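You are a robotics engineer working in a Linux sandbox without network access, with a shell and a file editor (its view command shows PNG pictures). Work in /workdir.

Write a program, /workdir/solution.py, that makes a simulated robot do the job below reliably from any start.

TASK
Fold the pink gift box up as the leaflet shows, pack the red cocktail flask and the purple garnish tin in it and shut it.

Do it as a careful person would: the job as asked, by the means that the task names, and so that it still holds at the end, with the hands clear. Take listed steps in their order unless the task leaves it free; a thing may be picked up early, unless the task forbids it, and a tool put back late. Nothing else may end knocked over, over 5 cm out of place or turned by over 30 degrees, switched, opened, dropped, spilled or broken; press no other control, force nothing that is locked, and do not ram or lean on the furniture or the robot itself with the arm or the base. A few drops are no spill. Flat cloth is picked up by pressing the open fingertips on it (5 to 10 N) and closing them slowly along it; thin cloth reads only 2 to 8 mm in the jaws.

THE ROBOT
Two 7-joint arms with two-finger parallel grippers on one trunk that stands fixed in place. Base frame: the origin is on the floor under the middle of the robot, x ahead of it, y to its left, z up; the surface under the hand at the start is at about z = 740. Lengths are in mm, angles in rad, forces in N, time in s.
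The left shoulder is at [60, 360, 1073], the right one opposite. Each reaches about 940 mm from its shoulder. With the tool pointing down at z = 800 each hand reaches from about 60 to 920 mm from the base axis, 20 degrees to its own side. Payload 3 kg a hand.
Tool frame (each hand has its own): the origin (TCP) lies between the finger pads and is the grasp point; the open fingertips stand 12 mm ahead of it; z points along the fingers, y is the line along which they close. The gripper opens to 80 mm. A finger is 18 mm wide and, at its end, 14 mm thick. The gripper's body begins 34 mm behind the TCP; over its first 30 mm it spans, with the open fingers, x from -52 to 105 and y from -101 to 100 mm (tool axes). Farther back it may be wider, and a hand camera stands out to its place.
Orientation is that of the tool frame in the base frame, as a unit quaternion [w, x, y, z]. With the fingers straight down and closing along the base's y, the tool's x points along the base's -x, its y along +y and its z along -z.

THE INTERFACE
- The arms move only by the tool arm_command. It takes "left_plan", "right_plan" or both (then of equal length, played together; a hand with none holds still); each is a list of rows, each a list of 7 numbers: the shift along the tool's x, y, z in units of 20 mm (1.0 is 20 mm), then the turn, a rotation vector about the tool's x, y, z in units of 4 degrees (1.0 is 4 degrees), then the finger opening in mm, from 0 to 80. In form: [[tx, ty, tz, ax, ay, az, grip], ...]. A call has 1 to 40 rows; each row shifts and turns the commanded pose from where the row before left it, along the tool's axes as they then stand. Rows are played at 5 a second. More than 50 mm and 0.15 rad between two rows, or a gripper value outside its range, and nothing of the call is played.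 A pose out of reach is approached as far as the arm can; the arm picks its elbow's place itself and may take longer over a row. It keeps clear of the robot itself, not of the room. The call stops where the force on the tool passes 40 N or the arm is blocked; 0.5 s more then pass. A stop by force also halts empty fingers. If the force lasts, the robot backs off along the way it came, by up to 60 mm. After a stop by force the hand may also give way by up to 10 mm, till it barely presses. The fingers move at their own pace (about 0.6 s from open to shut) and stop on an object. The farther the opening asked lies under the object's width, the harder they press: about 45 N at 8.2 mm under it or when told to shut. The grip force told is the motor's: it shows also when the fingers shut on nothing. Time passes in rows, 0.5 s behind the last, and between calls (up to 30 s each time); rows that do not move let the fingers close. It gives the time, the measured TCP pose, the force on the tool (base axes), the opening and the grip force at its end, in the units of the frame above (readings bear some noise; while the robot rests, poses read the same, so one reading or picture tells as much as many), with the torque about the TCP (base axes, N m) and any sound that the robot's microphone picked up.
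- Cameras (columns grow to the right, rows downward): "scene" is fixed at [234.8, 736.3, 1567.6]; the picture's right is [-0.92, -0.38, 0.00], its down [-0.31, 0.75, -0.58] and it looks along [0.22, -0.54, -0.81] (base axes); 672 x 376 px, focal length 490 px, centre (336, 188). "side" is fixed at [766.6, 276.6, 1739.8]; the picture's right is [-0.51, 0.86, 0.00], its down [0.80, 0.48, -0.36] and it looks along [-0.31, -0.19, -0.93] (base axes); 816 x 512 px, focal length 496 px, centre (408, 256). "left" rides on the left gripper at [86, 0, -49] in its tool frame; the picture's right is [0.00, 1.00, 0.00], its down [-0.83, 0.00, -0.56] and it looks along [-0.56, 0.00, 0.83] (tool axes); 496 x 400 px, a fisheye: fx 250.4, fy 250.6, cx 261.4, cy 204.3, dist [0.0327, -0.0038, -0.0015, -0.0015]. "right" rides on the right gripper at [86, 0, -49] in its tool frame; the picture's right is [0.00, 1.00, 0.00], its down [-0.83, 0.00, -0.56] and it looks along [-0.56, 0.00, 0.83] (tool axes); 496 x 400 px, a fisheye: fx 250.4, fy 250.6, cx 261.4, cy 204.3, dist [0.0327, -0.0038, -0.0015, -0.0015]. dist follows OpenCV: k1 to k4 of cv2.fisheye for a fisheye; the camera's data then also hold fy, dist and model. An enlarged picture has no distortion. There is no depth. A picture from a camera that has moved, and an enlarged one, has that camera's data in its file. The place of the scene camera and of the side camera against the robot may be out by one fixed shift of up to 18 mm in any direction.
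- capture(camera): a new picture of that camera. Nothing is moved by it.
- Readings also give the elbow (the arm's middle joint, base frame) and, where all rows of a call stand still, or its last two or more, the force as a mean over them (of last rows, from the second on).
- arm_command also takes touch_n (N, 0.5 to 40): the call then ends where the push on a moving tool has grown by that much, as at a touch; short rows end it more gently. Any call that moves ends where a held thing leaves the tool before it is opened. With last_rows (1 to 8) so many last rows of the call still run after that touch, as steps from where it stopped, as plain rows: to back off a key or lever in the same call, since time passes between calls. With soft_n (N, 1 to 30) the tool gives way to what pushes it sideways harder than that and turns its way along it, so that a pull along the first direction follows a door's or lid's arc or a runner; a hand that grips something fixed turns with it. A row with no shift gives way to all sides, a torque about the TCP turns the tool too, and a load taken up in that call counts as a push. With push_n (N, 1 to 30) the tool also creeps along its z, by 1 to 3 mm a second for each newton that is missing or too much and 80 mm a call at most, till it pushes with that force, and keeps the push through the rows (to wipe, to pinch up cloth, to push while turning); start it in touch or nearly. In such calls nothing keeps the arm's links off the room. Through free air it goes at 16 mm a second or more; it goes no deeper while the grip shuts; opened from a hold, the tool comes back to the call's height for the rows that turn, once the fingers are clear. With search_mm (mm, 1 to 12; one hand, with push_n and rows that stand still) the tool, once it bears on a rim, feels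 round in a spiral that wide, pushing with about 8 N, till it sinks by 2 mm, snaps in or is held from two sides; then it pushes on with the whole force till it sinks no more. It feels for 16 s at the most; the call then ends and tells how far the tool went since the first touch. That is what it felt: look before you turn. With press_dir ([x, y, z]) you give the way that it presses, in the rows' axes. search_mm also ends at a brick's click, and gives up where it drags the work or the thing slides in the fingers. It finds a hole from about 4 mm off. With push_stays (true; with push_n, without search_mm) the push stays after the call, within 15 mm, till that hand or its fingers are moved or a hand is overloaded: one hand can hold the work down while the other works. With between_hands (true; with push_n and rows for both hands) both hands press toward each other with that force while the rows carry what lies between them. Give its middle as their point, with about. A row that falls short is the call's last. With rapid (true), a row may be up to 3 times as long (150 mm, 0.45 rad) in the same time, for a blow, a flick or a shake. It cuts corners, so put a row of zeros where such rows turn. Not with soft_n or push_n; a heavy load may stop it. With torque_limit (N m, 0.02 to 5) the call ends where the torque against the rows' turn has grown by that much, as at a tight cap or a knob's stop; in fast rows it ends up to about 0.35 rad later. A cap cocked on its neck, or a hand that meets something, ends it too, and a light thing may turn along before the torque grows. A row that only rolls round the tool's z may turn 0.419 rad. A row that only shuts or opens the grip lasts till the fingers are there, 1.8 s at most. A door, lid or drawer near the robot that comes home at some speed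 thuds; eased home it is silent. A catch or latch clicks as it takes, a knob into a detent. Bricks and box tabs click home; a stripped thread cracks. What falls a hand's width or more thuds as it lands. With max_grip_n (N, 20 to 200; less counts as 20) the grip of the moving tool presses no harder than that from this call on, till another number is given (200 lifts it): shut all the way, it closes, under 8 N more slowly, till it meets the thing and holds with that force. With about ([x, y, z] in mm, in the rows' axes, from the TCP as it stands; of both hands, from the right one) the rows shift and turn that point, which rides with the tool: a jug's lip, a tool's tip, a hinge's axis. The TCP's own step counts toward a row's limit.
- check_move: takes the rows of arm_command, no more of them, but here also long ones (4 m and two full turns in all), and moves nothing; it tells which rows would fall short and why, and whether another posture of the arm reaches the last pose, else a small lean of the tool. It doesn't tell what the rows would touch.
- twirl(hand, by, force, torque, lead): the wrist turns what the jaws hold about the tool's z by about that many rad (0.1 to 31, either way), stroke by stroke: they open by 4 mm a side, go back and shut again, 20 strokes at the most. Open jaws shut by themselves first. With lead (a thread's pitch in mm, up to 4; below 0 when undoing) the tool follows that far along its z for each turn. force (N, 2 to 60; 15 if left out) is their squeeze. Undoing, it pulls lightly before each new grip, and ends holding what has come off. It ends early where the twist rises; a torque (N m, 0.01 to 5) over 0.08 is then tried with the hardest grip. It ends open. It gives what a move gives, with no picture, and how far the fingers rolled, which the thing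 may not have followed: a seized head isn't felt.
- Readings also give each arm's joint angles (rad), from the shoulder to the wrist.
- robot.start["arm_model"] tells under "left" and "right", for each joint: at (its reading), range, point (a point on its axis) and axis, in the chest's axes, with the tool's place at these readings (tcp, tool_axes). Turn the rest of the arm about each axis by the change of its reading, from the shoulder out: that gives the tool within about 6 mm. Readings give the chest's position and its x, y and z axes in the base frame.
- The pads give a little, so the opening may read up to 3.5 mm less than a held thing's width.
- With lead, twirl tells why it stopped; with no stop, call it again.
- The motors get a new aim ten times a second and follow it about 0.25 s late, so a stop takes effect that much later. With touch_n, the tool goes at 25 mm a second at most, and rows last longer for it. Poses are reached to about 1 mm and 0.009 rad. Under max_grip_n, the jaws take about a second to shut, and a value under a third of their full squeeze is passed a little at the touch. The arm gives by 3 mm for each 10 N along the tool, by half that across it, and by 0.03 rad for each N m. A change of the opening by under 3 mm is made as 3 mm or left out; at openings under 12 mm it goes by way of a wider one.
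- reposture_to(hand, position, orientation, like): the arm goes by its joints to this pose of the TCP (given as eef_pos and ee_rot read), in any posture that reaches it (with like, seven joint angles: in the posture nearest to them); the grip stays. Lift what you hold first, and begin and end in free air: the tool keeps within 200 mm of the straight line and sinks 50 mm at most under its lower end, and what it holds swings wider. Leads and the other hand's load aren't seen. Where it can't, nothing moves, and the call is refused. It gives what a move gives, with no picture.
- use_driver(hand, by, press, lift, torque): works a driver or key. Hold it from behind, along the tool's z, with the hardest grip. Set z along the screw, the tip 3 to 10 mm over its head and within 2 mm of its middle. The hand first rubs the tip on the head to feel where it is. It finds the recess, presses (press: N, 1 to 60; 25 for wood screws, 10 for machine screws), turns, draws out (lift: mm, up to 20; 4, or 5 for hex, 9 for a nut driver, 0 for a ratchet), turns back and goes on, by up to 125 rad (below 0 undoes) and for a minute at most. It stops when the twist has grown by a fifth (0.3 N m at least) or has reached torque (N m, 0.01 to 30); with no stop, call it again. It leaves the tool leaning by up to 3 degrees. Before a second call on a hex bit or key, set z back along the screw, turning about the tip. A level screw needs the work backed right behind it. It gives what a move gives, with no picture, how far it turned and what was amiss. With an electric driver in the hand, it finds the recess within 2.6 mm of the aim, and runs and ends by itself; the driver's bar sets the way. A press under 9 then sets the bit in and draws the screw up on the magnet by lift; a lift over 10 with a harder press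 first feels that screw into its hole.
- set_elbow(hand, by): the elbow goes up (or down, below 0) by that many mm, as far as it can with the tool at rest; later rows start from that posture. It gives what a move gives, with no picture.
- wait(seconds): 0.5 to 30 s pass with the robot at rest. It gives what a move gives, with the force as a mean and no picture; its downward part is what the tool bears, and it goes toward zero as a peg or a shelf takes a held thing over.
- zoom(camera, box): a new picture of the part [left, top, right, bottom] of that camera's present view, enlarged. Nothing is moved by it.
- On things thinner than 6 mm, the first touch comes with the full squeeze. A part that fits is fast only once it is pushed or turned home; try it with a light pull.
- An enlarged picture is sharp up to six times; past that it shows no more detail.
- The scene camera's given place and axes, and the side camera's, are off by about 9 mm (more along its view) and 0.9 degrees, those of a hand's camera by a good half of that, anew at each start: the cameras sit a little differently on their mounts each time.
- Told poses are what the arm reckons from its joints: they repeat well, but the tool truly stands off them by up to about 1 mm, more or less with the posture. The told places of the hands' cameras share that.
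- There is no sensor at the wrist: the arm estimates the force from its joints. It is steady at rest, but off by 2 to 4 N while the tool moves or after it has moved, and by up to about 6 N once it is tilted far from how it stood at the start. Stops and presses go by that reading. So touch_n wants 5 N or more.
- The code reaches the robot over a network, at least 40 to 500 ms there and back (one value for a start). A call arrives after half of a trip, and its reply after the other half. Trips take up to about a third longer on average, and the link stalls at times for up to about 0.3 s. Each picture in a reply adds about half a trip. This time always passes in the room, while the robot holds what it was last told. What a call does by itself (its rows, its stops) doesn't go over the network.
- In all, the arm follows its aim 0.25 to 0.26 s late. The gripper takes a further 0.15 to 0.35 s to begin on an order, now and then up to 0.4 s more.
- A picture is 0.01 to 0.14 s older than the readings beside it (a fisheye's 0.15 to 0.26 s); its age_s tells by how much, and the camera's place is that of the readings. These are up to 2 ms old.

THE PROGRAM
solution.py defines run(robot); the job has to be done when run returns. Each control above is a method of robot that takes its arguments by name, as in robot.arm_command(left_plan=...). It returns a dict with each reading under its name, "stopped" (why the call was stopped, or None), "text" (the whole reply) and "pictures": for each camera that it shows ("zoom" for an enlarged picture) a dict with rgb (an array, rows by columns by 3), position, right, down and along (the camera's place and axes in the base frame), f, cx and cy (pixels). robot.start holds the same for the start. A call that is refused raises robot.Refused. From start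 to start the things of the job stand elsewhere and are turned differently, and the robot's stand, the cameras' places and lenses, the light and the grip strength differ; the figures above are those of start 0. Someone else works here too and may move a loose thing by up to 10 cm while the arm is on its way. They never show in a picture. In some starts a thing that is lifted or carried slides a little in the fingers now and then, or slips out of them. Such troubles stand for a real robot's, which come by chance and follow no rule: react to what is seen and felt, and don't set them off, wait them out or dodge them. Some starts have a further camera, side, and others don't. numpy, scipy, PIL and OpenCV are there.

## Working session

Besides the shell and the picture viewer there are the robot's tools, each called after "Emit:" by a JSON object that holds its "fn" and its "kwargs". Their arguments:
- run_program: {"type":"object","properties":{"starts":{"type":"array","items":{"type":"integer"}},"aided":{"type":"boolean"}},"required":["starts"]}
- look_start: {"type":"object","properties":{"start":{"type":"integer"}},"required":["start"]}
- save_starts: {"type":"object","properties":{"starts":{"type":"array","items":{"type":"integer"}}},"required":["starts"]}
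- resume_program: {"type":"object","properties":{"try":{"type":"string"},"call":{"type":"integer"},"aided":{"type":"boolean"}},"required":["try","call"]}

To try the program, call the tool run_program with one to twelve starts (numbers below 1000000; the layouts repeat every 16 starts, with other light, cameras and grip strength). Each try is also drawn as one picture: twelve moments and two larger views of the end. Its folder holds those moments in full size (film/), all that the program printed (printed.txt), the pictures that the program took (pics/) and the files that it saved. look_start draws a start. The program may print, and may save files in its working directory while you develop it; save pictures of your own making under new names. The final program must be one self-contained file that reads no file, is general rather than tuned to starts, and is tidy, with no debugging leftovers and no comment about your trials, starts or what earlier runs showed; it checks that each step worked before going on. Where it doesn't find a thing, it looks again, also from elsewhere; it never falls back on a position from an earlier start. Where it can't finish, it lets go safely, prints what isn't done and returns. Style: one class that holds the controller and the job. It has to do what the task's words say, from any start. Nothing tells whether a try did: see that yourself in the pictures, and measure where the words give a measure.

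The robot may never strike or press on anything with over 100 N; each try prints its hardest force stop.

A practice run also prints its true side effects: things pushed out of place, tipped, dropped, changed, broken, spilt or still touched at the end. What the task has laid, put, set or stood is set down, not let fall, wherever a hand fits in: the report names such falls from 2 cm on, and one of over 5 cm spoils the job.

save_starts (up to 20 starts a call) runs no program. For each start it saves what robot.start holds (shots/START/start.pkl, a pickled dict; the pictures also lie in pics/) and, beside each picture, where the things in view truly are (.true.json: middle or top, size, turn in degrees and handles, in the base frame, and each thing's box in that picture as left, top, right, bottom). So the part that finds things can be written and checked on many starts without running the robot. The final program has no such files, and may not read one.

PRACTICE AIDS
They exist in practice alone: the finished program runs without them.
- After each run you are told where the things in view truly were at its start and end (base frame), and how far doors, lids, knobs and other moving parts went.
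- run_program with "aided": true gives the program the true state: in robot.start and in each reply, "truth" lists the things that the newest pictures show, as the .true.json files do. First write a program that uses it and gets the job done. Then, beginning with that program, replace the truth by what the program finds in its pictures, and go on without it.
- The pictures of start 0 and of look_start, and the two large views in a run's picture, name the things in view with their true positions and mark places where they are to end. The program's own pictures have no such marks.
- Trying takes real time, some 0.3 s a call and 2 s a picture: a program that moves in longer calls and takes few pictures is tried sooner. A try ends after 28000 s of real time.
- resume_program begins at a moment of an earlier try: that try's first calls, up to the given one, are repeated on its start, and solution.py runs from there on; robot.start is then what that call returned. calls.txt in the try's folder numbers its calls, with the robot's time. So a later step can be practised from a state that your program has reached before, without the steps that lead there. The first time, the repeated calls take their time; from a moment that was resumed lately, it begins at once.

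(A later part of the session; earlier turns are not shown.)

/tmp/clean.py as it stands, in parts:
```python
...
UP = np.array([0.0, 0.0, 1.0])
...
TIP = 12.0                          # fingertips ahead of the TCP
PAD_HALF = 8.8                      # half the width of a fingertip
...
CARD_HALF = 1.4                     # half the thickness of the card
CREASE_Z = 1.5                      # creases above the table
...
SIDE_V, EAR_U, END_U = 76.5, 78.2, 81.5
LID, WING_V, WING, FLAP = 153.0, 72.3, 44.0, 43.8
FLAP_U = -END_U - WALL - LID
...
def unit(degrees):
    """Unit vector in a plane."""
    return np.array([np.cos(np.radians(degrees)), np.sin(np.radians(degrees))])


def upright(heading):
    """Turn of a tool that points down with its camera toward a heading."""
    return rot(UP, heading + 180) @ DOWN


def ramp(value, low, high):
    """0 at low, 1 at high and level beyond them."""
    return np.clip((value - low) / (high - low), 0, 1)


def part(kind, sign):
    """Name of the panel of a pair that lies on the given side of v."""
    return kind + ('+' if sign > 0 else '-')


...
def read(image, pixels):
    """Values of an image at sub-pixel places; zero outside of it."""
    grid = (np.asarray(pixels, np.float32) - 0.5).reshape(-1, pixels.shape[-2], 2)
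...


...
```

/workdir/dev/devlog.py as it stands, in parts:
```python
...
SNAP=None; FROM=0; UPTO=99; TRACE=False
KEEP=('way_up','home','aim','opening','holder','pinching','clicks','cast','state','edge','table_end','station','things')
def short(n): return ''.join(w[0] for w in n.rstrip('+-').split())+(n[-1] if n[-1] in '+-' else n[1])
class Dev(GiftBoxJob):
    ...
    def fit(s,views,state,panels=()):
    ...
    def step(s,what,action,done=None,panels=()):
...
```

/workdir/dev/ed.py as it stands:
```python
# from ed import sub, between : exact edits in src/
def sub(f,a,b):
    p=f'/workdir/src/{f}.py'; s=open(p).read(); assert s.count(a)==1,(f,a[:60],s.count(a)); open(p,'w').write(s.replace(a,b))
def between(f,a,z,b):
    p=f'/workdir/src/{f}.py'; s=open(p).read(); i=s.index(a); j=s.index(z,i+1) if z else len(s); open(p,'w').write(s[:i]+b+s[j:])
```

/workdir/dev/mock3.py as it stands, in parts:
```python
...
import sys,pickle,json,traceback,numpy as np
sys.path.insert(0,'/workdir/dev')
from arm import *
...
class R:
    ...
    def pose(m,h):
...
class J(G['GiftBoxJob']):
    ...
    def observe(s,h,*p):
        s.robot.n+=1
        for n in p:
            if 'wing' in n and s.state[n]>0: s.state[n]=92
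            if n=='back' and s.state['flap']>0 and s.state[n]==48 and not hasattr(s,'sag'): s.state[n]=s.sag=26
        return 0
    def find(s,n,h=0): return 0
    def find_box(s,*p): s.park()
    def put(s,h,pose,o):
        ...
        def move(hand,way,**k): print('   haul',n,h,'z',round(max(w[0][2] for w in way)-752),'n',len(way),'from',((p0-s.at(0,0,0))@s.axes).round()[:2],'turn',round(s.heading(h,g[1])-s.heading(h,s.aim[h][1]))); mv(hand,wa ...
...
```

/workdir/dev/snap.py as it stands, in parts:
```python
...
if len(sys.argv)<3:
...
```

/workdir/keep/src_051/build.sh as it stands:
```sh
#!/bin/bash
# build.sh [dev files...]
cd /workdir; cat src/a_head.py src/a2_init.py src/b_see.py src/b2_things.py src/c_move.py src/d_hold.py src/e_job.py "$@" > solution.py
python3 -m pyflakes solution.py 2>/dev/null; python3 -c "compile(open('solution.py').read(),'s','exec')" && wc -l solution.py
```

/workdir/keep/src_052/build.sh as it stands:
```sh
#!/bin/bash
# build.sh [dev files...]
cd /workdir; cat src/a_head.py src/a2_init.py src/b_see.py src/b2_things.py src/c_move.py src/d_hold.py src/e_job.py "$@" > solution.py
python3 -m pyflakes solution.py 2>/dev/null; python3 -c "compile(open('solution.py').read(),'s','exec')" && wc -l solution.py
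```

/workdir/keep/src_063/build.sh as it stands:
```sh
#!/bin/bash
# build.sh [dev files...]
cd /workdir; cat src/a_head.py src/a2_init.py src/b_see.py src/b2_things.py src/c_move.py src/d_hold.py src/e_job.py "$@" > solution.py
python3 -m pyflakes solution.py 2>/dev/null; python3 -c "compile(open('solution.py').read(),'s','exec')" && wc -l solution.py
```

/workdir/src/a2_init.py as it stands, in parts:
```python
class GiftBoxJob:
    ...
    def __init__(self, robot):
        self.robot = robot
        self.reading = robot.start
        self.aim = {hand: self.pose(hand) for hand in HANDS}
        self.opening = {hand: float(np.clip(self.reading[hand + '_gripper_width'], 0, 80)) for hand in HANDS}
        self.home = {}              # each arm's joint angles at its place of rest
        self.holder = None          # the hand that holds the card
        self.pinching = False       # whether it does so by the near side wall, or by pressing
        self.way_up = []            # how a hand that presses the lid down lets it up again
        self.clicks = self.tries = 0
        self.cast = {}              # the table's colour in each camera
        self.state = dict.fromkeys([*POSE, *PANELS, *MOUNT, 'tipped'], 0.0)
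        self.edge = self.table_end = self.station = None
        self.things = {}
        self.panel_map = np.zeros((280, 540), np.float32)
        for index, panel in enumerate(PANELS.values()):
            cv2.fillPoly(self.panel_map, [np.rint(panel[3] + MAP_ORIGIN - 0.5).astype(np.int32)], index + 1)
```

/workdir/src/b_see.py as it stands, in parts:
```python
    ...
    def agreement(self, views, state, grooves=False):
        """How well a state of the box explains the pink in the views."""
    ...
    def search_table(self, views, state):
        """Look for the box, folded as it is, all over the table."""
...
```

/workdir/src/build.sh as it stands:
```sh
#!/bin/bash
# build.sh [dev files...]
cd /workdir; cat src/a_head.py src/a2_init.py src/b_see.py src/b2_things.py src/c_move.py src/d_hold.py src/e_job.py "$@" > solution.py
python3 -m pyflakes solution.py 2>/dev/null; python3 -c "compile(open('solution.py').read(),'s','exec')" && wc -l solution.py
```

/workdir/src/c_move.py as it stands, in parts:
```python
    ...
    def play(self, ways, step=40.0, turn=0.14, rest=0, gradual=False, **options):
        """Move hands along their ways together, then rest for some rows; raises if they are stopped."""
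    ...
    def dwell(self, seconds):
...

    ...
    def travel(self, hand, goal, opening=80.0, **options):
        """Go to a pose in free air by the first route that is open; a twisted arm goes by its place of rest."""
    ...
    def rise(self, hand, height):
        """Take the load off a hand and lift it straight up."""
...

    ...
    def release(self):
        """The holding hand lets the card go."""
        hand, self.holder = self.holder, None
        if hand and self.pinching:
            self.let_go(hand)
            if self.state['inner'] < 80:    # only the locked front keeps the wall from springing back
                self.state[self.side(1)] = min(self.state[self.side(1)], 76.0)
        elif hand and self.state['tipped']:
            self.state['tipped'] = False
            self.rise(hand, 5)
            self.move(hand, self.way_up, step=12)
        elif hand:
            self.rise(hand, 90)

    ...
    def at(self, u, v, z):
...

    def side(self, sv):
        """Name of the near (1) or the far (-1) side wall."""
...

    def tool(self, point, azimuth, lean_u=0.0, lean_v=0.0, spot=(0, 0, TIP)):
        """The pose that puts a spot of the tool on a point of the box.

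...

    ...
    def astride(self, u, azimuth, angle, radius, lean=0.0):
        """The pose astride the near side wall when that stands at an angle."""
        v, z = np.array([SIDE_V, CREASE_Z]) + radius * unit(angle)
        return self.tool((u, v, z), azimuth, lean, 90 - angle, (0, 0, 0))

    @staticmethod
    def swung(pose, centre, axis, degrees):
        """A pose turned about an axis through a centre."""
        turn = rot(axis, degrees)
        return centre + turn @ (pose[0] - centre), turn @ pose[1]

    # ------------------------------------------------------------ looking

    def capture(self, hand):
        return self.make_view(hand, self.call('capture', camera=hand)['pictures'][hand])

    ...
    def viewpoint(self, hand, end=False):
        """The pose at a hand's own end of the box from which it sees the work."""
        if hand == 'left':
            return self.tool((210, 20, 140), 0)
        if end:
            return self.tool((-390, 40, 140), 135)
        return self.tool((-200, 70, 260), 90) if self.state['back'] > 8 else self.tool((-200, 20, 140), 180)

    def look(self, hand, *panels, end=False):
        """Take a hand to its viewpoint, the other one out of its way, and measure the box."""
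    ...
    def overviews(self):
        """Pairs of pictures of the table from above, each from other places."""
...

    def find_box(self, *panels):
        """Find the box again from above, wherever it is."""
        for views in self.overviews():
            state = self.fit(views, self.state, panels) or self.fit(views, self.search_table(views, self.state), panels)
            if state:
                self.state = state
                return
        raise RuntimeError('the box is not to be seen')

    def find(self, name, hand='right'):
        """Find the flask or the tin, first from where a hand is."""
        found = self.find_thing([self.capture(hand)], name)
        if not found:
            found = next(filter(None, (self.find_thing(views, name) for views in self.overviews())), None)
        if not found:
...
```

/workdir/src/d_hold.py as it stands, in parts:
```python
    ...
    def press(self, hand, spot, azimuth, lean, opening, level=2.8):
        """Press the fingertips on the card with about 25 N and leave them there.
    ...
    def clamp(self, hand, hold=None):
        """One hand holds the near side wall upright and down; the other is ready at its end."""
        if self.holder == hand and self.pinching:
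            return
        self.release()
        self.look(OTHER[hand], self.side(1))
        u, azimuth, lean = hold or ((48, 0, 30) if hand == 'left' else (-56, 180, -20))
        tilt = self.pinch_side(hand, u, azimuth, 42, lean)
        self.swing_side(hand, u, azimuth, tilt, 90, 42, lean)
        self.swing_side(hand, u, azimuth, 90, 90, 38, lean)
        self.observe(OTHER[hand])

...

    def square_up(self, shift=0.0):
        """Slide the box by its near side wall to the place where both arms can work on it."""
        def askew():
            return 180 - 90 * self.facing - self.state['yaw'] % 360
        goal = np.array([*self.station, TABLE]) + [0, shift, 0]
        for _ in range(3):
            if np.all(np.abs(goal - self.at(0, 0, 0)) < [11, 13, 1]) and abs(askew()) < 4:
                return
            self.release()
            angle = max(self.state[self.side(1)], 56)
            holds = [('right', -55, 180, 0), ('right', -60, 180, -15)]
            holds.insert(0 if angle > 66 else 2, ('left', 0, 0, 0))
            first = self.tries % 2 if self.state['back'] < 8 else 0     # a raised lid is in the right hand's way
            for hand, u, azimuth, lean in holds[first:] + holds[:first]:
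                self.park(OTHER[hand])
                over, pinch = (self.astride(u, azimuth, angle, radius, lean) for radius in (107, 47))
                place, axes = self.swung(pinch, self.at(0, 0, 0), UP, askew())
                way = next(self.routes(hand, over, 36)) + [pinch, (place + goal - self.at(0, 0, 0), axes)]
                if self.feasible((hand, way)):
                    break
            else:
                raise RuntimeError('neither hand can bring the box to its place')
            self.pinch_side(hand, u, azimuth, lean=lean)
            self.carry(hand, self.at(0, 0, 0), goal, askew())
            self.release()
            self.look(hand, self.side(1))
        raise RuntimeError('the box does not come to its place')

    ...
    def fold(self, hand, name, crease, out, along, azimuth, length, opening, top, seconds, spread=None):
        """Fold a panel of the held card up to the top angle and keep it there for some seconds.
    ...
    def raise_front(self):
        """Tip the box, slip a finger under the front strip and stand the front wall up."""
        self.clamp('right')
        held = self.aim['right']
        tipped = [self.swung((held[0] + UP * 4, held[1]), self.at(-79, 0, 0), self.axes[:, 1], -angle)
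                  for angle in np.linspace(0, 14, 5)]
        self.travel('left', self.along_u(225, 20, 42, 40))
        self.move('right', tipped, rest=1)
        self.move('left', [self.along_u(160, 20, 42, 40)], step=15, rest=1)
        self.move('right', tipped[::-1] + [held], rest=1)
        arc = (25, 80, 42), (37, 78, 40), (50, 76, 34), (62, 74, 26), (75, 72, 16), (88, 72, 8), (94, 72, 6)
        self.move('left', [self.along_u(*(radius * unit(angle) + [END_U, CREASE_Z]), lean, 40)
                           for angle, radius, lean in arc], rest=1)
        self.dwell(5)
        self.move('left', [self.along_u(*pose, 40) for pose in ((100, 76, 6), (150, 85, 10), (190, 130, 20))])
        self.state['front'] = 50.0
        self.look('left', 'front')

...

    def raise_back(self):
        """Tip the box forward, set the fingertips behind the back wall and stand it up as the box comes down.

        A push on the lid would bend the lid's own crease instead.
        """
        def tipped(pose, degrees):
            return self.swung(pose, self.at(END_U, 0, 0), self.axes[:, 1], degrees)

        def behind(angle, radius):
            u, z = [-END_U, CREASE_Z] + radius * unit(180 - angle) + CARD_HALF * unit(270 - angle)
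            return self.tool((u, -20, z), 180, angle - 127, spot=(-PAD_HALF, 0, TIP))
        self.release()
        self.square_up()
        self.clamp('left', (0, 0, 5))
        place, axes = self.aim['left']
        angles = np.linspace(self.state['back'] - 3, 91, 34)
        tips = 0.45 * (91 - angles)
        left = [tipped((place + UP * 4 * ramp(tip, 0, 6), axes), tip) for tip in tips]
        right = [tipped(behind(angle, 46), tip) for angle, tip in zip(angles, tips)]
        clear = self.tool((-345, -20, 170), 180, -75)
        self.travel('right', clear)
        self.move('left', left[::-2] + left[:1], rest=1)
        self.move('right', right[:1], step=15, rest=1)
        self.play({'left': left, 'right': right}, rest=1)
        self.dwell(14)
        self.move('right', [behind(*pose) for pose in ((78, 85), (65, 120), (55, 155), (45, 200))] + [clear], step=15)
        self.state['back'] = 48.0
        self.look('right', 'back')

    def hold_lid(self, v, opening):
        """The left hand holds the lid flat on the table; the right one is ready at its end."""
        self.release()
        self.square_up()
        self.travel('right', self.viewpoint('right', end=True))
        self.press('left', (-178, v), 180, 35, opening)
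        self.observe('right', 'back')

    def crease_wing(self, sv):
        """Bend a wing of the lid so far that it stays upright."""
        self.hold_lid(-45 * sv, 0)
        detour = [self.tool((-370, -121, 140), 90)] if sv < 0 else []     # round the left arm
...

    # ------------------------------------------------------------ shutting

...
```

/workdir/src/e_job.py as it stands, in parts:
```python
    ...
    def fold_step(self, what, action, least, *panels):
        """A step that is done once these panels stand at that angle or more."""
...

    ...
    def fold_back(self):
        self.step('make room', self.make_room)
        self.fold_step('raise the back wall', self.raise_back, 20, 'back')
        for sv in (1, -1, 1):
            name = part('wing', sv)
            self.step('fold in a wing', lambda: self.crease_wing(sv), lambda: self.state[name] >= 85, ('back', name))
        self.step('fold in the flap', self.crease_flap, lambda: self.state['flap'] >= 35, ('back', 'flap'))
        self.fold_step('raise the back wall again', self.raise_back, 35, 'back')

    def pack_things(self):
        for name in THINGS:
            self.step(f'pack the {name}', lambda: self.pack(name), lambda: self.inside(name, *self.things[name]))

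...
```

```bash
cd /workdir && cat runs/065_start64/log.txt | cut -c1-230; python3 dev/trace.py 065_start64 300 385 | grep -v "straighten\|park" | cut -c1-200
```

```text
== #292 make room
[446] #293 flask (array([ 666.2, -130.4]), 55) ([666.0, -131.0, 749.0], 55.0, 0)
[446] #294 tin (array([ 576., -221.]), 315) ([576.0, -221.0, 748.0], 252.0, 0)
== #294 raise the back wall
[450] #297 clamp r n162 1.00 (440,152,91) e[-1.  -0.5 -0.1] s+90/89
[455] #301 pinch_side l n117 0.95 (442,151,91) e[ 0.7 -1.5 -0.6] 
[460] #306 clamp r n154 1.00 (442,151,91) e[-1.3 -0.8 -0.2] 
[504] #316 raise_back r n149 0.94 (441,152,91) e[-1.6 -0.7 -0. ] ri90/82 in90/98 ba40/40 be+79/86
== #316 fold in a wing
[519] #325 press l n79 0.89 (441,151,91) e[-0.9 -0.8 -0.2] ri90/82 in90/98
[528] #331 hold_lid r n115 1.00 (431,158,97) e[-3.8 12.   0.2] ri90/82 in90/98 ba40/34
[569] #345 crease_wing r n106 0.91 (432,158,97) e[-2.1 11.  -0.2] ri90/82 in90/98 ba39/32 w+93/92 w-0/0
== #345 fold in a wing
[586] #355 pinch_side l n31 0.44 FAILED T(434,148,97) fr90 ri82 in98 ba32 s+90 w+92 be+85 s-90 be-85
fold in a wing: the box does not look as it should
[594] #363 find_box l n118 0.34 FAILED T(434,148,97) fr90 ri82 in98 ba32 s+90 w+92 be+85 s-90 be-85
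[594] #363 find_box l n87 0.38 FAILED T(434,148,97) fr90 ri82 in98 ba32 s+90 w+92 be+85 s-90 be-85
[599] #366 find_box l n167 0.68 (432,152,98) e[-2.1  4.2  0.8] ri90/82 in90/98 ba-1/32 s+89/90 w--2/0
[607] #372 pinch_side r n37 0.46 FAILED T(434,148,97) fr90 ri82 in98 ba32 s+90 w+92 fe+90 be+85 s-90 be-85
fold in a wing: the box does not look as it should
[617] #381 find_box l n202 0.63 FAILED T(434,148,97) fr90 ri82 in98 ba32 s+90 w+92 be+85 s-90 be-85
[617] #381 find_box l n203 0.63 FAILED T(434,148,97) fr90 ri82 in98 ba32 s+90 w+92 be+85 s-90 be-85
[622] #384 find_box l n197 0.96 (433,159,97) e[-1.  10.9 -0.1] ri90/82 in90/98 ba0/32 s+48/90 w-0/0
[632] #391 pinch_side r n21 0.20 FAILED T(434,148,97) fr90 ri82 in98 ba32 s+90 w+92 be+85 s-90 be-85
fold in a wing: the box does not look as it should
[642] #400 find_box l n221 0.64 FAILED T(434,148,97) fr90 ri82 in98 ba32 s+90 w+92 be+85 s-90 be-85
[642] #400 find_box l n172 0.53 FAILED T(434,148,97) fr90 ri82 in98 ba32 s+90 w+92 be+85 s-90 be-85
[647] #403 find_box l n201 0.96 (433,159,97) e[-0.9 11.  -0.1] ri90/82 in90/98 ba0/32 s+48/90 w-0/0
[657] #410 pinch_side r n30 0.30 FAILED T(434,148,97) fr90 ri82 in98 ba32 s+90 w+92 be+85 s-90 be-85
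fold in a wing: the box does not look as it should
[668] #419 find_box l n226 0.67 (433,159,97) e[-1.3 11.2 -0.3] ri90/82 in90/98 ba0/32 s+80/90 w-0/0
Stopped: could not fold in a wing. Not done: the back wall and the lid, packing, shutting the box.
END 671.7 T(434,148,97) fr90 ri82 in98 ba32 s+90 w+92 be+85 be-85
#300 455 approach/travel l[ 4.  76.5 91.5] F[-2 -1  1] g36.2 T(441,153,92) fr90 ri89 in90 s+89 fe+90 be+79 s-89 fe-90 be-82 
#302 457 clamp/pinch_side l[-0.6 77.3 31. ] F[-1  1  0] g36.2  
#303 458 pinch_side/grip l[-0.6 77.2 30.9] F[-1  1 -1] g2.6 T(442,153,91) 
#304 459 clamp/swing_side l[-1.6 76.6 31.6] F[-1  1  1] g2.6 T(442,152,91) 
#305 460 clamp/swing_side l[-1.9 76.  30.8] F[-1  2 12] g2.6 d[-0.9 -0.4  3.3] T(443,152,91) s+90 
#308 464 raise_back/travel r[-345.2  -20.3  171. ] F[-1  0  1] g79.9  
#309 468 fold_back/raise_back l[42.  75.8 79. ] F[-3  0  2] g2.6 T(442,175,91) 
#310 472 fold_back/raise_back r[-74.7 -20.1 130.4] F[-4  0  2] g79.9 T(441,183,93) 
#311 480 fold_back/raise_back l[-0.2 75.7 31.1] F[ 3  2 11] g2.6 d[ 0.3 -0.4  3.6] r[-89.1 -20.8  43.2] F[-4 -1  3] g79.9 T(443,154,92) ri82 in98 ba89 be+90 s-89 be-90 
#312 494 raise_back/dwell T(443,153,92) 
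#313 500 fold_back/raise_back r[-345.2  -19.2  169.8] F[-2  2  2] g79.9 T(443,153,91) ba40 be+86 fe-90 be-85 
#315 504 look/travel r[-199.6   70.2  260.4] F[-1  2  1] g79.9 T(443,152,91) 
#317 505 release/let_go l[-2.  75.4 31. ] F[-1  0  0] g2.6 T(442,152,91) 
#318 506 let_go/grip l[-2.1 75.5 31. ] F[-1  0  0] g35.5  
#319 507 release/let_go l[ 11.6  75.2 125.3] F[-2  1 -2] g35.5  
#322 512 hold_lid/travel r[-390.7   40.6  140.7] F[-1  0  1] g79.9  
#324 519 approach/travel l[-128.5  -44.7  108.2] F[-3 -1 -1] g0.0  
#326 522 hold_lid/press l[-185.4  -46.    13.3] F[-1  2 -1] g0.0 T(437,145,96) ba33 
#327 523 hold_lid/press l[-185.8  -45.8   13.6] F[-1  1 -1] g0.0  
#328 524 hold_lid/press l[-185.4  -45.     8.2] F[-3  0  2] g0.0 T(435,147,96) ba34 
#329 526 hold_lid/press l[-185.4  -45.     7.9] F[-4  1 15] g0.0 d[-1.3 -1.2  6.3] T(435,146,96) 
#330 528 hold_lid/press l[-185.4  -45.     7.7] F[-6 -1 23] g0.0 d[-2.2 -2.1 10.6]  
#332 528 fold_back/crease_wing r[-392.5   68.   140.8] F[ 0 -1  2] g79.9  
#335 533 prise/travel r[-225.5  131.3    6.6] F[1 1 1] g23.8 T(435,147,96) 
#336 535 fold/prise r[-225.2  130.8   -2.6] F[1 0 2] g23.8  
#337 538 fold/prise r[-225.5  124.2   -0.8] F[ 3 12  3] g24.0 d[ 0.   3.6 -0.4]  
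#338 541 fold/prise r[-227.1  109.2   27.2] F[-3 12  5] g23.8 d[-1.1  2.8 -0. ] T(435,147,97) w+46 
#339 545 crease_wing/fold r[-280.2   48.8   16.8] F[0 0 6] g79.7 T(434,147,98) ba33 w+153 
#340 562 fold/dwell  
#341 565 crease_wing/fold r[-273.3   95.9   95.1] F[-1  2  0] g79.4 w+92 
#342 566 fold_back/crease_wing r[-273.2   95.9   95.2] F[-1  1  0] g79.4  
#344 569 look/travel r[-389.8   39.8  139.7] F[-1  1  2] g79.4 ba32 be-86 
#346 570 release/rise l[-197.1  -35.2   13.3] F[-1  0 -1] g0.0 T(434,148,97) be+85 be-85 
#347 573 hold_lid/release l[-140.   -40.   108.1] F[-2  1 -1] g0.0  
#354 586 approach/travel l[ 0.7 77.5 96.7] F[-1  1  0] g36.0  
#356 587 stand_clear/let_go l[ 0.6 77.5 96.7] F[-1  2  1] g36.0  
#357 588 let_go/grip l[ 0.6 77.5 96.7] F[-1  2  1] g36.0  
#358 589 stand_clear/let_go l[  0.7  77.3 176.1] F[1 1 1] g36.0  
#361 594 find_box/overviews l[238.8 -38.5 288.1] F[ 0  0 -1] g79.9 r[-326.7   34.   287.7] F[0 1 2] g79.4  
#364 599 find_box/overviews l[ 104.2 -142.2  328.6] F[-3  1  0] g79.9 r[-461.4  -69.4  328.2] F[0 0 1] g79.4  
#371 607 approach/travel r[-55.1  79.1  96.5] F[0 2 0] g35.8 T(434,148,97) ba32 s+90 be+85 be-85 
#373 608 stand_clear/let_go r[-55.2  79.1  96.5] F[0 2 0] g35.8 fe+90 
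#374 609 let_go/grip r[-55.2  79.1  96.5] F[0 2 0] g35.8  
#375 610 stand_clear/let_go r[-55.2  79.6 176.5] F[-1  2  0] g35.8  
#379 617 find_box/overviews l[244.  -43.4 287.9] F[0 3 0] g79.9 r[-320.    38.3  288.4] F[0 2 0] g79.9 T(434,145,98) s-90 
#382 622 find_box/overviews l[ 107.6 -144.9  327.3] F[-1 -1  0] g79.9 r[-456.6  -63.3  327.1] F[-1  0  1] g79.9 T(434,148,97) ba32 
```

View /workdir/runs/065_start64/film.png

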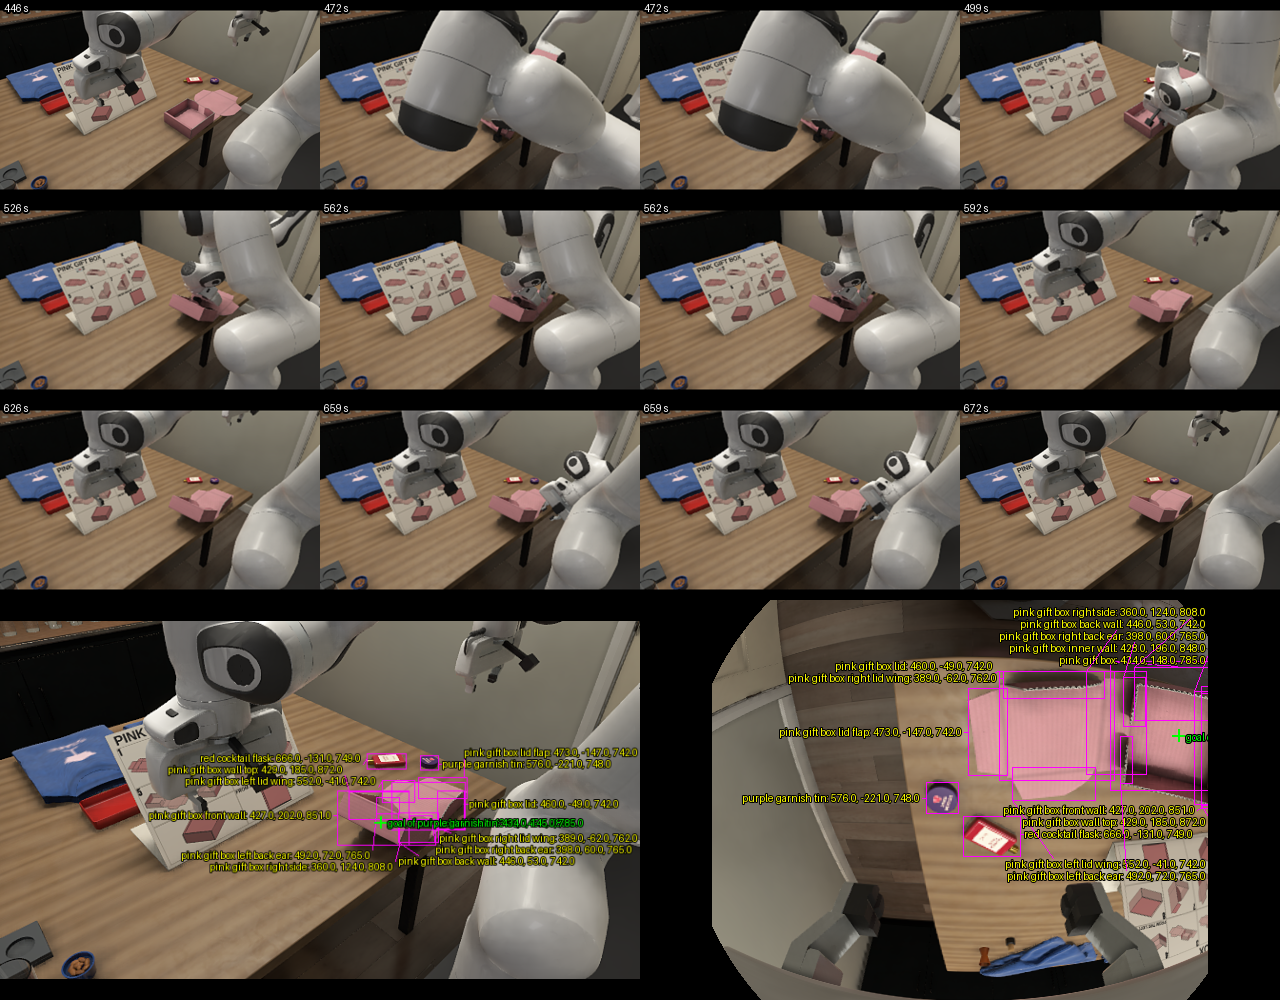

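```bash
cd /workdir; sed -n 120,260p src/b_see.py; awk '/def press/,/def pinch_side/' keep/src_063/d_hold.py
```

```text
            score += float(np.vdot(self.render(view, state)[0], view['vote']))
            if grooves:
                pixels = self.project(view, self.outline(state), state)
                score += 40 * read(view['groove'], pixels)[self.visible_edges(view, state)[1]].sum()
        return score

    def match_edges(self, view, state, span):
        """Pair the model's edges with those that a view shows within span pixels.

        Gives the samples paired, their lifts, the pixels found, the directions
        searched, and how many samples the view plainly contradicts.
        """
        mask, pixels, lift = self.render(view, state)
        seen, cut = self.visible_edges(view, state)
        points = self.outline(state)
        turns, sight = self.panel_frames(state)[0][SAMPLES['panel']], points - self.camera(view, state)[0]
        edge_on = np.abs(np.einsum('ni,ni->n', turns[:, :, 2], sight)) < EDGE_ON * np.linalg.norm(sight, axis=1)
        along = np.einsum('nij,nj->ni', turns, SAMPLES['along'])
        middles = self.project(view, points, state)
        tangent = self.project(view, points + along, state) - middles
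        size = np.linalg.norm(tangent, axis=1, keepdims=True)
        tangent /= size + 1e-9
        normal = tangent[:, ::-1] * [1, -1]
        normal *= np.where(read(mask, pixels + 2 * normal) > read(mask, pixels - 2 * normal), -1, 1)[:, None]

        def covered(offset):
            return read(mask, pixels + offset * normal) > 0.5
        rim = seen & ~edge_on & (SAMPLES['kind'] < 3) & covered(-3) & ~covered(1.5) & ~covered(3.5) & ~covered(6)
        groove = cut & covered(-6) & covered(6)
        inside = cv2.erode(view['usable'], np.ones((3, 3)), borderValue=0)
        index = np.flatnonzero((rim | groove) & (size[:, 0] > 0.25) & (read(inside, pixels) > 0.5))
        if not len(index):
            return index, lift * 0, np.zeros((0, 2)), np.zeros((0, 2)), 0
        lift = np.where(rim | (SAMPLES['kind'] == 3), lift, 0.0)
        start = np.where(rim[:, None], pixels, self.project(view, self.outline(state, lift), state))[index]
        rim, normal, tangent = rim[index], normal[index], tangent[index]

        offsets = np.arange(-span - 5, span + 5.1, 0.5)
        lines = start[:, None] + offsets[:, None] * normal[:, None]
        ink, pink, wood, dark = (np.mean([read(view[key], lines + k * tangent[:, None]) for k in (-2, 0, 2)], 0)
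                                 for key in ('ink', 'pink', 'wood', 'groove'))
        kernel = np.arange(-10, 11) * np.exp(-0.5 * (np.arange(-10, 11) / 2.5) ** 2)
        fall = cv2.filter2D(ink, -1, -kernel[None] / np.abs(kernel).sum())[:, 10:-10]
        step = np.clip(pink[:, 4:-16] - pink[:, 16:-4], 0, 1)
        response = np.where(rim[:, None], fall * (step > 0.5) / 8, dark[:, 10:-10] * 3)
        offsets = offsets[10:-10]
        best = np.argmax(response * (1 - 0.5 * (offsets / span) ** 2), axis=1)
        rows = np.arange(len(best))
        near = np.abs(np.arange(len(offsets)) - best[:, None]) <= 4
        weight = np.clip(response - 0.6 * response[rows, best][:, None], 0, None) * near + 1e-9
        found = start + normal * ((weight @ offsets) / weight.sum(1))[:, None]
        good = (response[rows, best] > 0.6) & (best > 0) & (best < len(offsets) - 1)
        middle = pink.shape[1] // 2
        wrong = rim & ~good & ((wood[:, middle - 9] > 0.6) | (pink[:, middle + 9] > 0.6))
        return index[good], lift, found[good], normal[good], int(wrong.sum())

    def refine(self, views, state, spread, spans=(9, 5, 3, 3)):
        """Fit the named values to the edges in the views; spread is how far each may be off.

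        Gives the state, the uncertainty of each value, the number of edge points
        that agree with it and their share of all that say anything.
        """
        names, prior, state = list(spread), dict(state), dict(state)
        sigma = np.array([spread[n] for n in names], float)
        for span in spans:
            pairs = [self.match_edges(view, state, span) for view in views]

            def misfit(trial):
                return np.concatenate([
                    np.einsum('ni,ni->n', self.project(view, self.outline(trial, lift)[index], trial) - found, normal)
                    for view, (index, lift, found, normal, _) in zip(views, pairs)])
            error = misfit(state)
            slope = np.column_stack([(misfit({**state, n: state[n] + 0.05}) - error) / 0.05 for n in names])
            gone = np.array([state[n] - prior[n] for n in names])
            change = np.zeros(len(names))
            for scale in (span, span / 2, span / 4, span / 4):
                weight = 1 / (1 + ((error + slope @ change) / scale) ** 2) ** 2 / EDGE_NOISE ** 2
                stiffness = slope.T @ (slope * weight[:, None]) + np.diag(sigma ** -2)
                change = -np.linalg.solve(stiffness, slope.T @ (weight * error) + gone / sigma ** 2)
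            for name, delta in zip(names, change):
                state[name] += delta
        error = np.abs(error + slope @ change)
        agree = int((error < 2).sum())
        share = agree / max(1, len(error) + sum(pair[4] for pair in pairs))
        return state, dict(zip(names, np.sqrt(np.diag(np.linalg.inv(stiffness))))), agree, share

    def slide(self, views, state, steps=(12, 6, 3)):
        """Shift and turn the model for as long as it covers the pink better."""
        best = self.agreement(views, state)
        for step in steps:
            for _ in range(12):
                trials = [{**state, name: state[name] + sign * step / (4 if name == 'yaw' else 1)}
                          for name in POSE for sign in (1, -1)]
                scores = [self.agreement(views, trial) for trial in trials]
                if max(scores) <= best:
                    break
                best, state = max(scores), trials[int(np.argmax(scores))]
        return state

    def scan(self, views, state, names):
        """The angles of these folds that suit the views best; a panel is tried with the one that hangs on it."""
        def best(group, step):
            trials = [dict(zip(group, angles)) for angles in product(np.arange(0.0, 112, step), repeat=len(group))]
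            return max(({**state, **trial} for trial in trials), key=merit)

        def merit(trial):
            """Card springs back, so it takes more to show that a fold goes beyond what was expected."""
            gain = np.array([trial[name] - expected[name] for name in names])
            return self.agreement(views, trial, True) - 0.5 * np.abs(gain).sum() - 6 * np.maximum(gain - 12, 0).sum()
        expected = state
        for name in names:
            for child in names:
                if PANELS[child][0] == name:
                    state = best((name, child), 10)
        for name in names:
            state = best((name,), 3)
        return state

    def search_table(self, views, state):
        """Look for the box, folded as it is, all over the table."""
        votes = np.mean([self.plan_view(view, 'vote', 3) for view in views], 0).astype(np.float32)
        half = int(350 / CELL)
        votes = cv2.copyMakeBorder(votes, half, half, half, half, cv2.BORDER_CONSTANT, value=0)
        found = []
        for yaw in range(0, 360, 5):
            points = self.outline({**state, 'x': 0, 'y': 0, 'yaw': yaw})[:, 1::-1] / CELL + half
            stamp = np.zeros((2 * half + 1,) * 2, np.float32)
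            for ring in RINGS:
                cv2.fillPoly(stamp, [np.rint(points[ring]).astype(np.int32)], 1)
            _, score, _, (column, row) = cv2.minMaxLoc(cv2.matchTemplate(votes, stamp, cv2.TM_CCORR))
            found.append((score, yaw, AREA[0][0] + row * CELL, AREA[1][0] + column * CELL))
        first = max(found)
        opposite = max(f for f in found if abs((f[1] - first[1]) % 360 - 180) < 30)
        trials = [self.slide(views, {**state, 'x': x, 'y': y, 'yaw': yaw}) for _, yaw, x, y in (first, opposite)]
        return max(trials, key=lambda trial: self.agreement(views, trial))

    def press(self, hand, spot, azimuth, lean, opening, level=2.8):
        """Press the fingertips on the card with about 25 N and leave them there."""
        def above(height):
            return self.on_tips((*spot, level + height), azimuth, lean)
        self.approach(hand, above(70), opening)
        self.move(hand, [above(5.2)], rest=1)
        unloaded = self.force(hand)[2]
        self.move(hand, [above(-0.3)], step=1.4)
        self.holder, self.pinching = hand, False
        place, axes = self.aim[hand]
        homeward = np.array([*(SHOULDER[hand] - place[:2]), 0])
        downward = 0.28 * homeward / np.linalg.norm(homeward) - UP   # a loaded arm slides outward
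        depth = 6.0
        for _ in range(3):
            self.move(hand, [(place + downward * depth, axes)], step=1.2, rest=1)
            missing = 25 - (self.force(hand)[2] - unloaded)
            if missing < 3:
                return
            depth += min(8, missing / 2)
        if missing > 12:
            raise RuntimeError('the fingers press on nothing')

    def pinch_side(self, hand, u, azimuth, radius=47.0, lean=0.0):
```

```bash
cd /workdir && cat > /tmp/e2.py <<'EOF'
import sys; sys.path.insert(0,'/workdir/dev')
from ed import *
old=open('/workdir/keep/src_063/d_hold.py').read()
between('d_hold','    def press(','    def pinch_side',old[old.index('    def press('):old.index('    def pinch_side')])
sub('a2_init',"        self.way_up = []            # how a hand that presses the lid down lets it up again\n","")
sub('c_move','''        elif hand and self.state['tipped']:
            self.state['tipped'] = False
            self.rise(hand, 5)
            self.move(hand, self.way_up, step=12)
''','')
sub('c_move','''        return self.tool((u, v, z), azimuth, lean, 90 - angle, (0, 0, 0))
''','''        pose = self.tool((u, v, z), azimuth, lean, 90 - angle, (0, 0, 0))
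        return self.pitched(pose, -END_U, -self.state['back'] * self.state['tipped'])
''')
sub('c_move','''        return centre + turn @ (pose[0] - centre), turn @ pose[1]
''','''        return centre + turn @ (pose[0] - centre), turn @ pose[1]

    def pitched(self, pose, u, degrees):
        """A pose turned about a line across the box, on the table; the lid end goes up."""
        return self.swung(pose, self.at(u, 0, 0), self.axes[:, 1], degrees)
''')
between('c_move','    def find_box','    def find(','''    def find_box(self, *panels):
        """Find the box again from above, wherever it is and whether or not it lies on its lid."""
        guesses = [self.state]
        if 'back' in panels and self.state['lid'] < 10:
            guesses.append({**self.state, 'tipped': not self.state['tipped']})
        for views in self.overviews():
            fits = [self.fit(views, guess, panels) or self.fit(views, self.search_table(views, guess), panels)
                    for guess in guesses]
            if any(fits):
                self.state = max(filter(None, fits), key=lambda state: self.agreement(views, state))
                return
        raise RuntimeError('the box is not to be seen')

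''')
sub('d_hold','''        tipped = [self.swung((held[0] + UP * 4, held[1]), self.at(-79, 0, 0), self.axes[:, 1], -angle)
                  for angle in np.linspace(0, 14, 5)]
''','''        tipped = [self.pitched((held[0] + UP * 4, held[1]), -79, -angle) for angle in np.linspace(0, 14, 5)]
''')
sub('d_hold','''                return
            self.release()
            angle = max(self.state[self.side(1)], 56)''','''                return
            self.release()
            self.rock(False)
            angle = max(self.state[self.side(1)], 56)''')
sub('d_hold','''    def square_up(self''','''    def rock(self, tipped):
        """Rock the box by its near side wall from its base onto its open lid, or back again."""
        if self.state['tipped'] == tipped:
            return
        self.release()
        self.travel('left', self.viewpoint('left'))
        self.look('right', 'back')
        self.clamp('left')
        held = self.pose('left')
        angles = np.linspace(0, self.state['back'] - 2, 9) * (-1 if tipped else 1)
        self.move('left', [self.pitched(held, -END_U, angle) for angle in angles], step=7, rest=1)
        self.state['tipped'] = tipped
        self.release()
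        self.look('right', 'back')

    def square_up(self''')
between('d_hold','    def raise_back','    # ------------------------------------------------------------ shutting','''    def raise_back(self):
        """Tip the box forward, set the fingertips behind the back wall and stand it up as the box comes down.

        A push on the lid would bend the lid's own crease instead.
        """
        def behind(angle, radius):
            u, z = [-END_U, CREASE_Z] + radius * unit(180 - angle) + CARD_HALF * unit(270 - angle)
            return self.tool((u, -20, z), 180, angle - 127, spot=(-PAD_HALF, 0, TIP))
        self.release()
        self.rock(False)
        self.square_up()
        self.clamp('left', (0, 0, 5))
        place, axes = self.aim['left']
        angles = np.linspace(self.state['back'] - 3, 91, 34)
        pitches = 0.45 * (91 - angles)
        left = [self.pitched((place + UP * 4 * ramp(pitch, 0, 6), axes), END_U, pitch) for pitch in pitches]
        right = [self.pitched(behind(angle, 46), END_U, pitch) for angle, pitch in zip(angles, pitches)]
        clear = self.tool((-345, -20, 170), 180, -75)
        self.travel('right', clear)
        self.move('left', left[::-2] + left[:1], rest=1)
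        self.move('right', right[:1], step=15, rest=1)
        for k in range(0, 34, 6):
            self.play({'left': left[k:k + 6], 'right': right[k:k + 6]}, rest=1)
        self.dwell(25)
        self.move('right', [behind(*pose) for pose in ((78, 85), (65, 120), (55, 155), (45, 200))] + [clear], step=15)
        self.state['back'] = 44.0
        self.release()
        self.look('right', 'back')

    def hold_lid(self, v, opening):
        """The left hand holds the lid flat on the table; the right one is ready at its end."""
        self.release()
        self.square_up()
        self.rock(True)
        self.look('right', end=True)
        self.press('left', (-178, v), 180, 35, opening)
        self.observe('right')

    def crease_wing(self, sv):
        """Bend a wing of the lid so far that it stays upright."""
        self.hold_lid(-45 * sv, 0)
        detour = [self.tool((-370, -121, 140), 90)] if sv < 0 else []     # round the left arm
        self.move('right', detour, rest=1)
        self.fold('right', part('wing', sv), (-226, sv * WING_V), (0, sv), (1, 0), 90, WING, 24, 158, 16, 26)
        self.move('right', detour, rest=1)
        self.release()
        self.look('right', part('wing', 1), part('wing', -1), end=True)

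    def crease_flap(self):
        self.hold_lid(0, 60)
        self.fold('right', 'flap', (FLAP_U, 0), (-1, 0), (0, 1), 180, FLAP, 50, 90, 3)
        self.release()
        self.look('right', 'flap', end=True)

''')
between('e_job',"        self.fold_step('raise the back wall', ","\n    def pack_things",'''        self.fold_step('raise the back wall', self.raise_back, 30, 'back')
        for sv in (1, -1, 1):
            name = part('wing', sv)
            self.step('fold in a wing', lambda: self.crease_wing(sv), lambda: self.state[name] >= 85, ('back', name))
        self.step('fold in the flap', self.crease_flap, lambda: self.state['flap'] >= 35, ('back', 'flap'))
        self.step('set the box on its base', lambda: self.rock(False), lambda: not self.state['tipped'], ['back'])
        self.fold_step('raise the back wall again', self.raise_back, 30, 'back')
''')
EOF
python3 /tmp/e2.py && sed -i "s/KEEP=('way_up',/KEEP=(/" dev/devlog.py && sed -i "s/and s.state\[n\]==48 and not hasattr/and s.state[n]==44 and not s.state['tipped'] and not hasattr/" dev/mock3.py && src/build.sh && python3 dev/mock3.py -v 0 4 | grep -v "^   haul\|^   put" | grep -A9 "START\|roll_front" | grep -v "calib\|near_side\|far_side\|set_sides\|fold_ear\|raise_front\|overviews"
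```

```text
1699 solution.py
START 0 {'flask': 65, 'tin': -94} calls 440 time 753 [451.  150.3] reposture [1, 0, 3, 1, 1, 1, 4, 0, 1, 0, 4, 2, 0, 4, 0, 0, 0, 1, 3, 1, 1, 1, 1, 2, 3, 1, 0, 2, 2, 0]
  make_room/park/travel                         133 motor-l6       sw[-6, -4] short 0 lim 0.14 r7
  roll_front/lock_tabs/squeeze/insist            19 hand-hand      sw[3, 15] short 0 lim 0.22 l4
  make_room/park/travel/straighten              244 motor-l6       sw[1, 2] short 0 lim 0.23 l4
  raise_back/look/travel                         70 motor-hand     sw[-5, -23] short 0 lim 0.11 l4
  crease_wing/hold_lid/rock/release/let_go      -23 l7-hand        sw[0, -23] short 0 lim 0.12 l4
  crease_flap/fold                               32 cam-hand       sw[11, 3] short 0 lim 0.22 r4
  rock/travel                                   101 cam-hand       sw[4, -3] short 0 lim 0.22 l4
  stand_clear/park/travel/straighten            177 motor-hand     sw[-1, -2] short 0 lim 0.24 l4
  rock                                          999                swNone short 0 lim 0.22 l4
  stand_clear                                   999                swNone short 0 lim 0.24 l4
  rock                                          999                swNone short 0 lim 0.22 l4
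--
START 4 {'flask': 115, 'tin': 154} calls 410 time 724 [601.   160.99] reposture [2, 2, 1, 1, 0, 1, 1, 1, 1, 0, 1, 1, 3, 1, 2, 0, 0, 1, 2, 1, 6, 1, 2, 1, 1, 0]
  roll_front/lock_tabs/squeeze/insist            19 hand-hand      sw[2, 13] short 0 lim 0.71 l4
  make_room                                     999                swNone short 0 lim 0.49 l4
  raise_back                                     74 hand-finger    sw[9, 12] short 0 lim 0.42 l4
  crease_wing/hold_lid/rock/release/let_go      -23 l7-hand        sw[-2, 3] short 0 lim 0.58 l4
  crease_flap/fold                               32 cam-hand       sw[12, 5] short 0 lim 0.62 l7
  rock/travel                                   101 cam-hand       sw[0, 2] short 0 lim 0.62 l7
  stand_clear/park/travel/straighten            184 motor-hand     sw[3, 1] short 0 lim 0.49 l4
  rock                                          999                swNone short 0 lim 0.5 l4
  stand_clear                                   999                swNone short 0 lim 0.49 l4
  rock                                          999                swNone short 0 lim 0.5 l4
```

```bash
cd /workdir && python3 dev/mock3.py -v 4 | grep -v "^   haul\|^   put" | head -30
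```

```text
   check approach (np.float64(-27.297557711827594), 'l6', 'hand') 0 (np.float64(0.7), 'l4')
   check approach (np.float64(-27.297502136148495), 'l6', 'hand') 0 (np.float64(0.56), 'l4')
   check approach (np.float64(-27.296937845851822), 'l6', 'hand') 0 (np.float64(0.73), 'l4')
   check approach (np.float64(-27.29687459285185), 'l6', 'hand') 0 (np.float64(0.64), 'l4')
set the box on its base: the left hand finds no way
   check approach (np.float64(-27.297619573759867), 'l6', 'hand') 0 (np.float64(0.7), 'l4')
   check approach (np.float64(-27.297563927250287), 'l6', 'hand') 0 (np.float64(0.56), 'l4')
   check approach (np.float64(-27.297001779853083), 'l6', 'hand') 0 (np.float64(0.73), 'l4')
   check approach (np.float64(-27.296937919465748), 'l6', 'hand') 0 (np.float64(0.64), 'l4')
set the box on its base: the left hand finds no way
   check approach (np.float64(-27.297627797982855), 'l6', 'hand') 0 (np.float64(0.7), 'l4')
   check approach (np.float64(-27.297572097829416), 'l6', 'hand') 0 (np.float64(0.56), 'l4')
   check approach (np.float64(-27.297012201669197), 'l6', 'hand') 0 (np.float64(0.73), 'l4')
   check approach (np.float64(-27.296947763240325), 'l6', 'hand') 0 (np.float64(0.64), 'l4')
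set the box on its base: the left hand finds no way
   check approach (np.float64(-27.297636254121834), 'l6', 'hand') 0 (np.float64(0.7), 'l4')
   check approach (np.float64(-27.297580518052612), 'l6', 'hand') 0 (np.float64(0.56), 'l4')
   check approach (np.float64(-27.297022985419353), 'l6', 'hand') 0 (np.float64(0.73), 'l4')
   check approach (np.float64(-27.296957999536716), 'l6', 'hand') 0 (np.float64(0.64), 'l4')
set the box on its base: the left hand finds no way
Stopped: could not set the box on its base. Not done: the back wall and the lid, packing, shutting the box.
START 4 {'flask': 115, 'tin': 154} calls 410 time 724 [601.   160.99] reposture [2, 2, 1, 1, 0, 1, 1, 1, 1, 0, 1, 1, 3, 1, 2, 0, 0, 1, 2, 1, 6, 1, 2, 1, 1, 0]
  overviews/park/travel/straighten              303 hand-hand      sw[6, 0] short 0 lim 0.4 l4
  calibration_views                              82 hand-hand      sw[3, 14] short 0 lim 0.35 l7
  raise_near_side/fold                           13 hand-hand      sw[4, 11] short 0 lim 0.49 l4
  raise_far_side/fold                            18 motor-l6       sw[4, 15] short 0 lim 0.49 l4
  set_sides/fold                                 18 hand-hand      sw[3, 18] short 0 lim 0.45 r2
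  fold_ear                                       16 hand-hand      sw[0, 16] short 0 lim 0.44 l4
  raise_front                                     7 hand-hand      sw[1, 13] short 0 lim 0.55 r6
  roll_front/lock_tabs/squeeze/insist            19 hand-hand      sw[2, 13] short 0 lim 0.71 l4
```

```bash
cd /workdir && cat > /tmp/e3.py <<'EOF'
import sys; sys.path.insert(0,'/workdir/dev')
from ed import *
sub('c_move','''        return self.tool((-200, 70, 260), 90) if self.state['back'] > 8 else self.tool((-200, 20, 140), 180)
''','''        if self.state['back'] < 8:
            return self.tool((-200, 20, 140), 180)
        rocking = self.state['tipped'] or self.state['flap'] < 35       # this takes the left hand far over
        return self.tool((-300 if rocking else -200, 70, 260), 90)
''')
EOF
python3 /tmp/e3.py && src/build.sh && python3 dev/mock3.py -v 0 4 | grep -v "^   haul\|^   put" | grep -v "calib\|near_side\|far_side\|set_sides\|fold_ear\|raise_front\|overviews"
```

```text
1702 solution.py
The box is folded, packed and shut.
START 0 {'flask': 65, 'tin': -94} calls 524 time 944 [451.  150.3] reposture [1, 0, 3, 1, 1, 1, 4, 0, 1, 0, 4, 2, 0, 4, 0, 0, 0, 1, 3, 1, 1, 1, 4, 1, 0, 1, 1, 0, 2, 1, 6, 5, 0, 0, 3, 3, 0, 3, 8, 4, 2]
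  make_room/park/travel                         133 motor-l6       sw[-6, -4] short 0 lim 0.14 r7
  roll_front/lock_tabs/squeeze/insist            19 hand-hand      sw[3, 15] short 0 lim 0.22 l4
  make_room/park/travel/straighten              244 motor-l6       sw[1, 2] short 0 lim 0.23 l4
  raise_back                                     74 hand-finger    sw[5, 6] short 0 lim 0.11 l4
  crease_wing/fold                               14 hand-hand      sw[18, 9] short 0 lim 0.12 l4
  crease_flap/fold                               32 cam-hand       sw[11, 3] short 0 lim 0.22 r4
  rock/clamp/pinch_side/approach/travel          66 l6-hand        sw[-4, -10] short 0 lim 0.16 l4
  raise_back/look/travel                         55 motor-hand     sw[-10, -2] short 0 lim 0.0 r1
  pack/pick/travel                               23 motor-hand     sw[-3, -5] short 0 lim 0.02 r7
  shut_lid/lower_lid/bring_lid_over              27 motor-hand     sw[2, -15] short 0 lim 0.0 r7
  stand_clear/let_go                            198 motor-hand     sw[0, 11] short 0 lim 0.34 l4
The box is folded, packed and shut.
START 4 {'flask': 115, 'tin': 154} calls 488 time 910 [601.   160.99] reposture [2, 2, 1, 1, 0, 1, 1, 1, 1, 0, 1, 1, 3, 1, 2, 0, 0, 1, 2, 1, 6, 1, 0, 2, 1, 2, 154, 0, 0, 5, 0, 2, 1]
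  roll_front/lock_tabs/squeeze/insist            19 hand-hand      sw[2, 13] short 0 lim 0.71 l4
  make_room                                     999                swNone short 0 lim 0.49 l4
  raise_back                                     74 hand-finger    sw[9, 12] short 0 lim 0.42 l4
  crease_wing/fold                               13 hand-hand      sw[10, 4] short 0 lim 0.58 l4
  crease_flap/fold                               32 cam-hand       sw[12, 5] short 0 lim 0.62 l7
  rock/clamp/pinch_side/approach/travel          66 l6-hand        sw[6, 0] short 0 lim 0.52 l4
  raise_back/clamp/pinch_side/approach/travel    68 l7-hand        sw[2, 2] short 0 lim 0.0 l1
  pack/pick/travel                               31 motor-hand     sw[1, -8] short 0 lim 0.2 r7
  shut_lid/tuck_flap                             46 hand-hand      sw[7, -8] short 0 lim 0.07 r7
  stand_clear/let_go                            199 motor-hand     sw[4, -1] short 0 lim 0.49 l4
```

```bash
cd /workdir && python3 dev/snap.py 062_start64 292 >/dev/null; wc -l solution.py
```

```text
1787 solution.py
```

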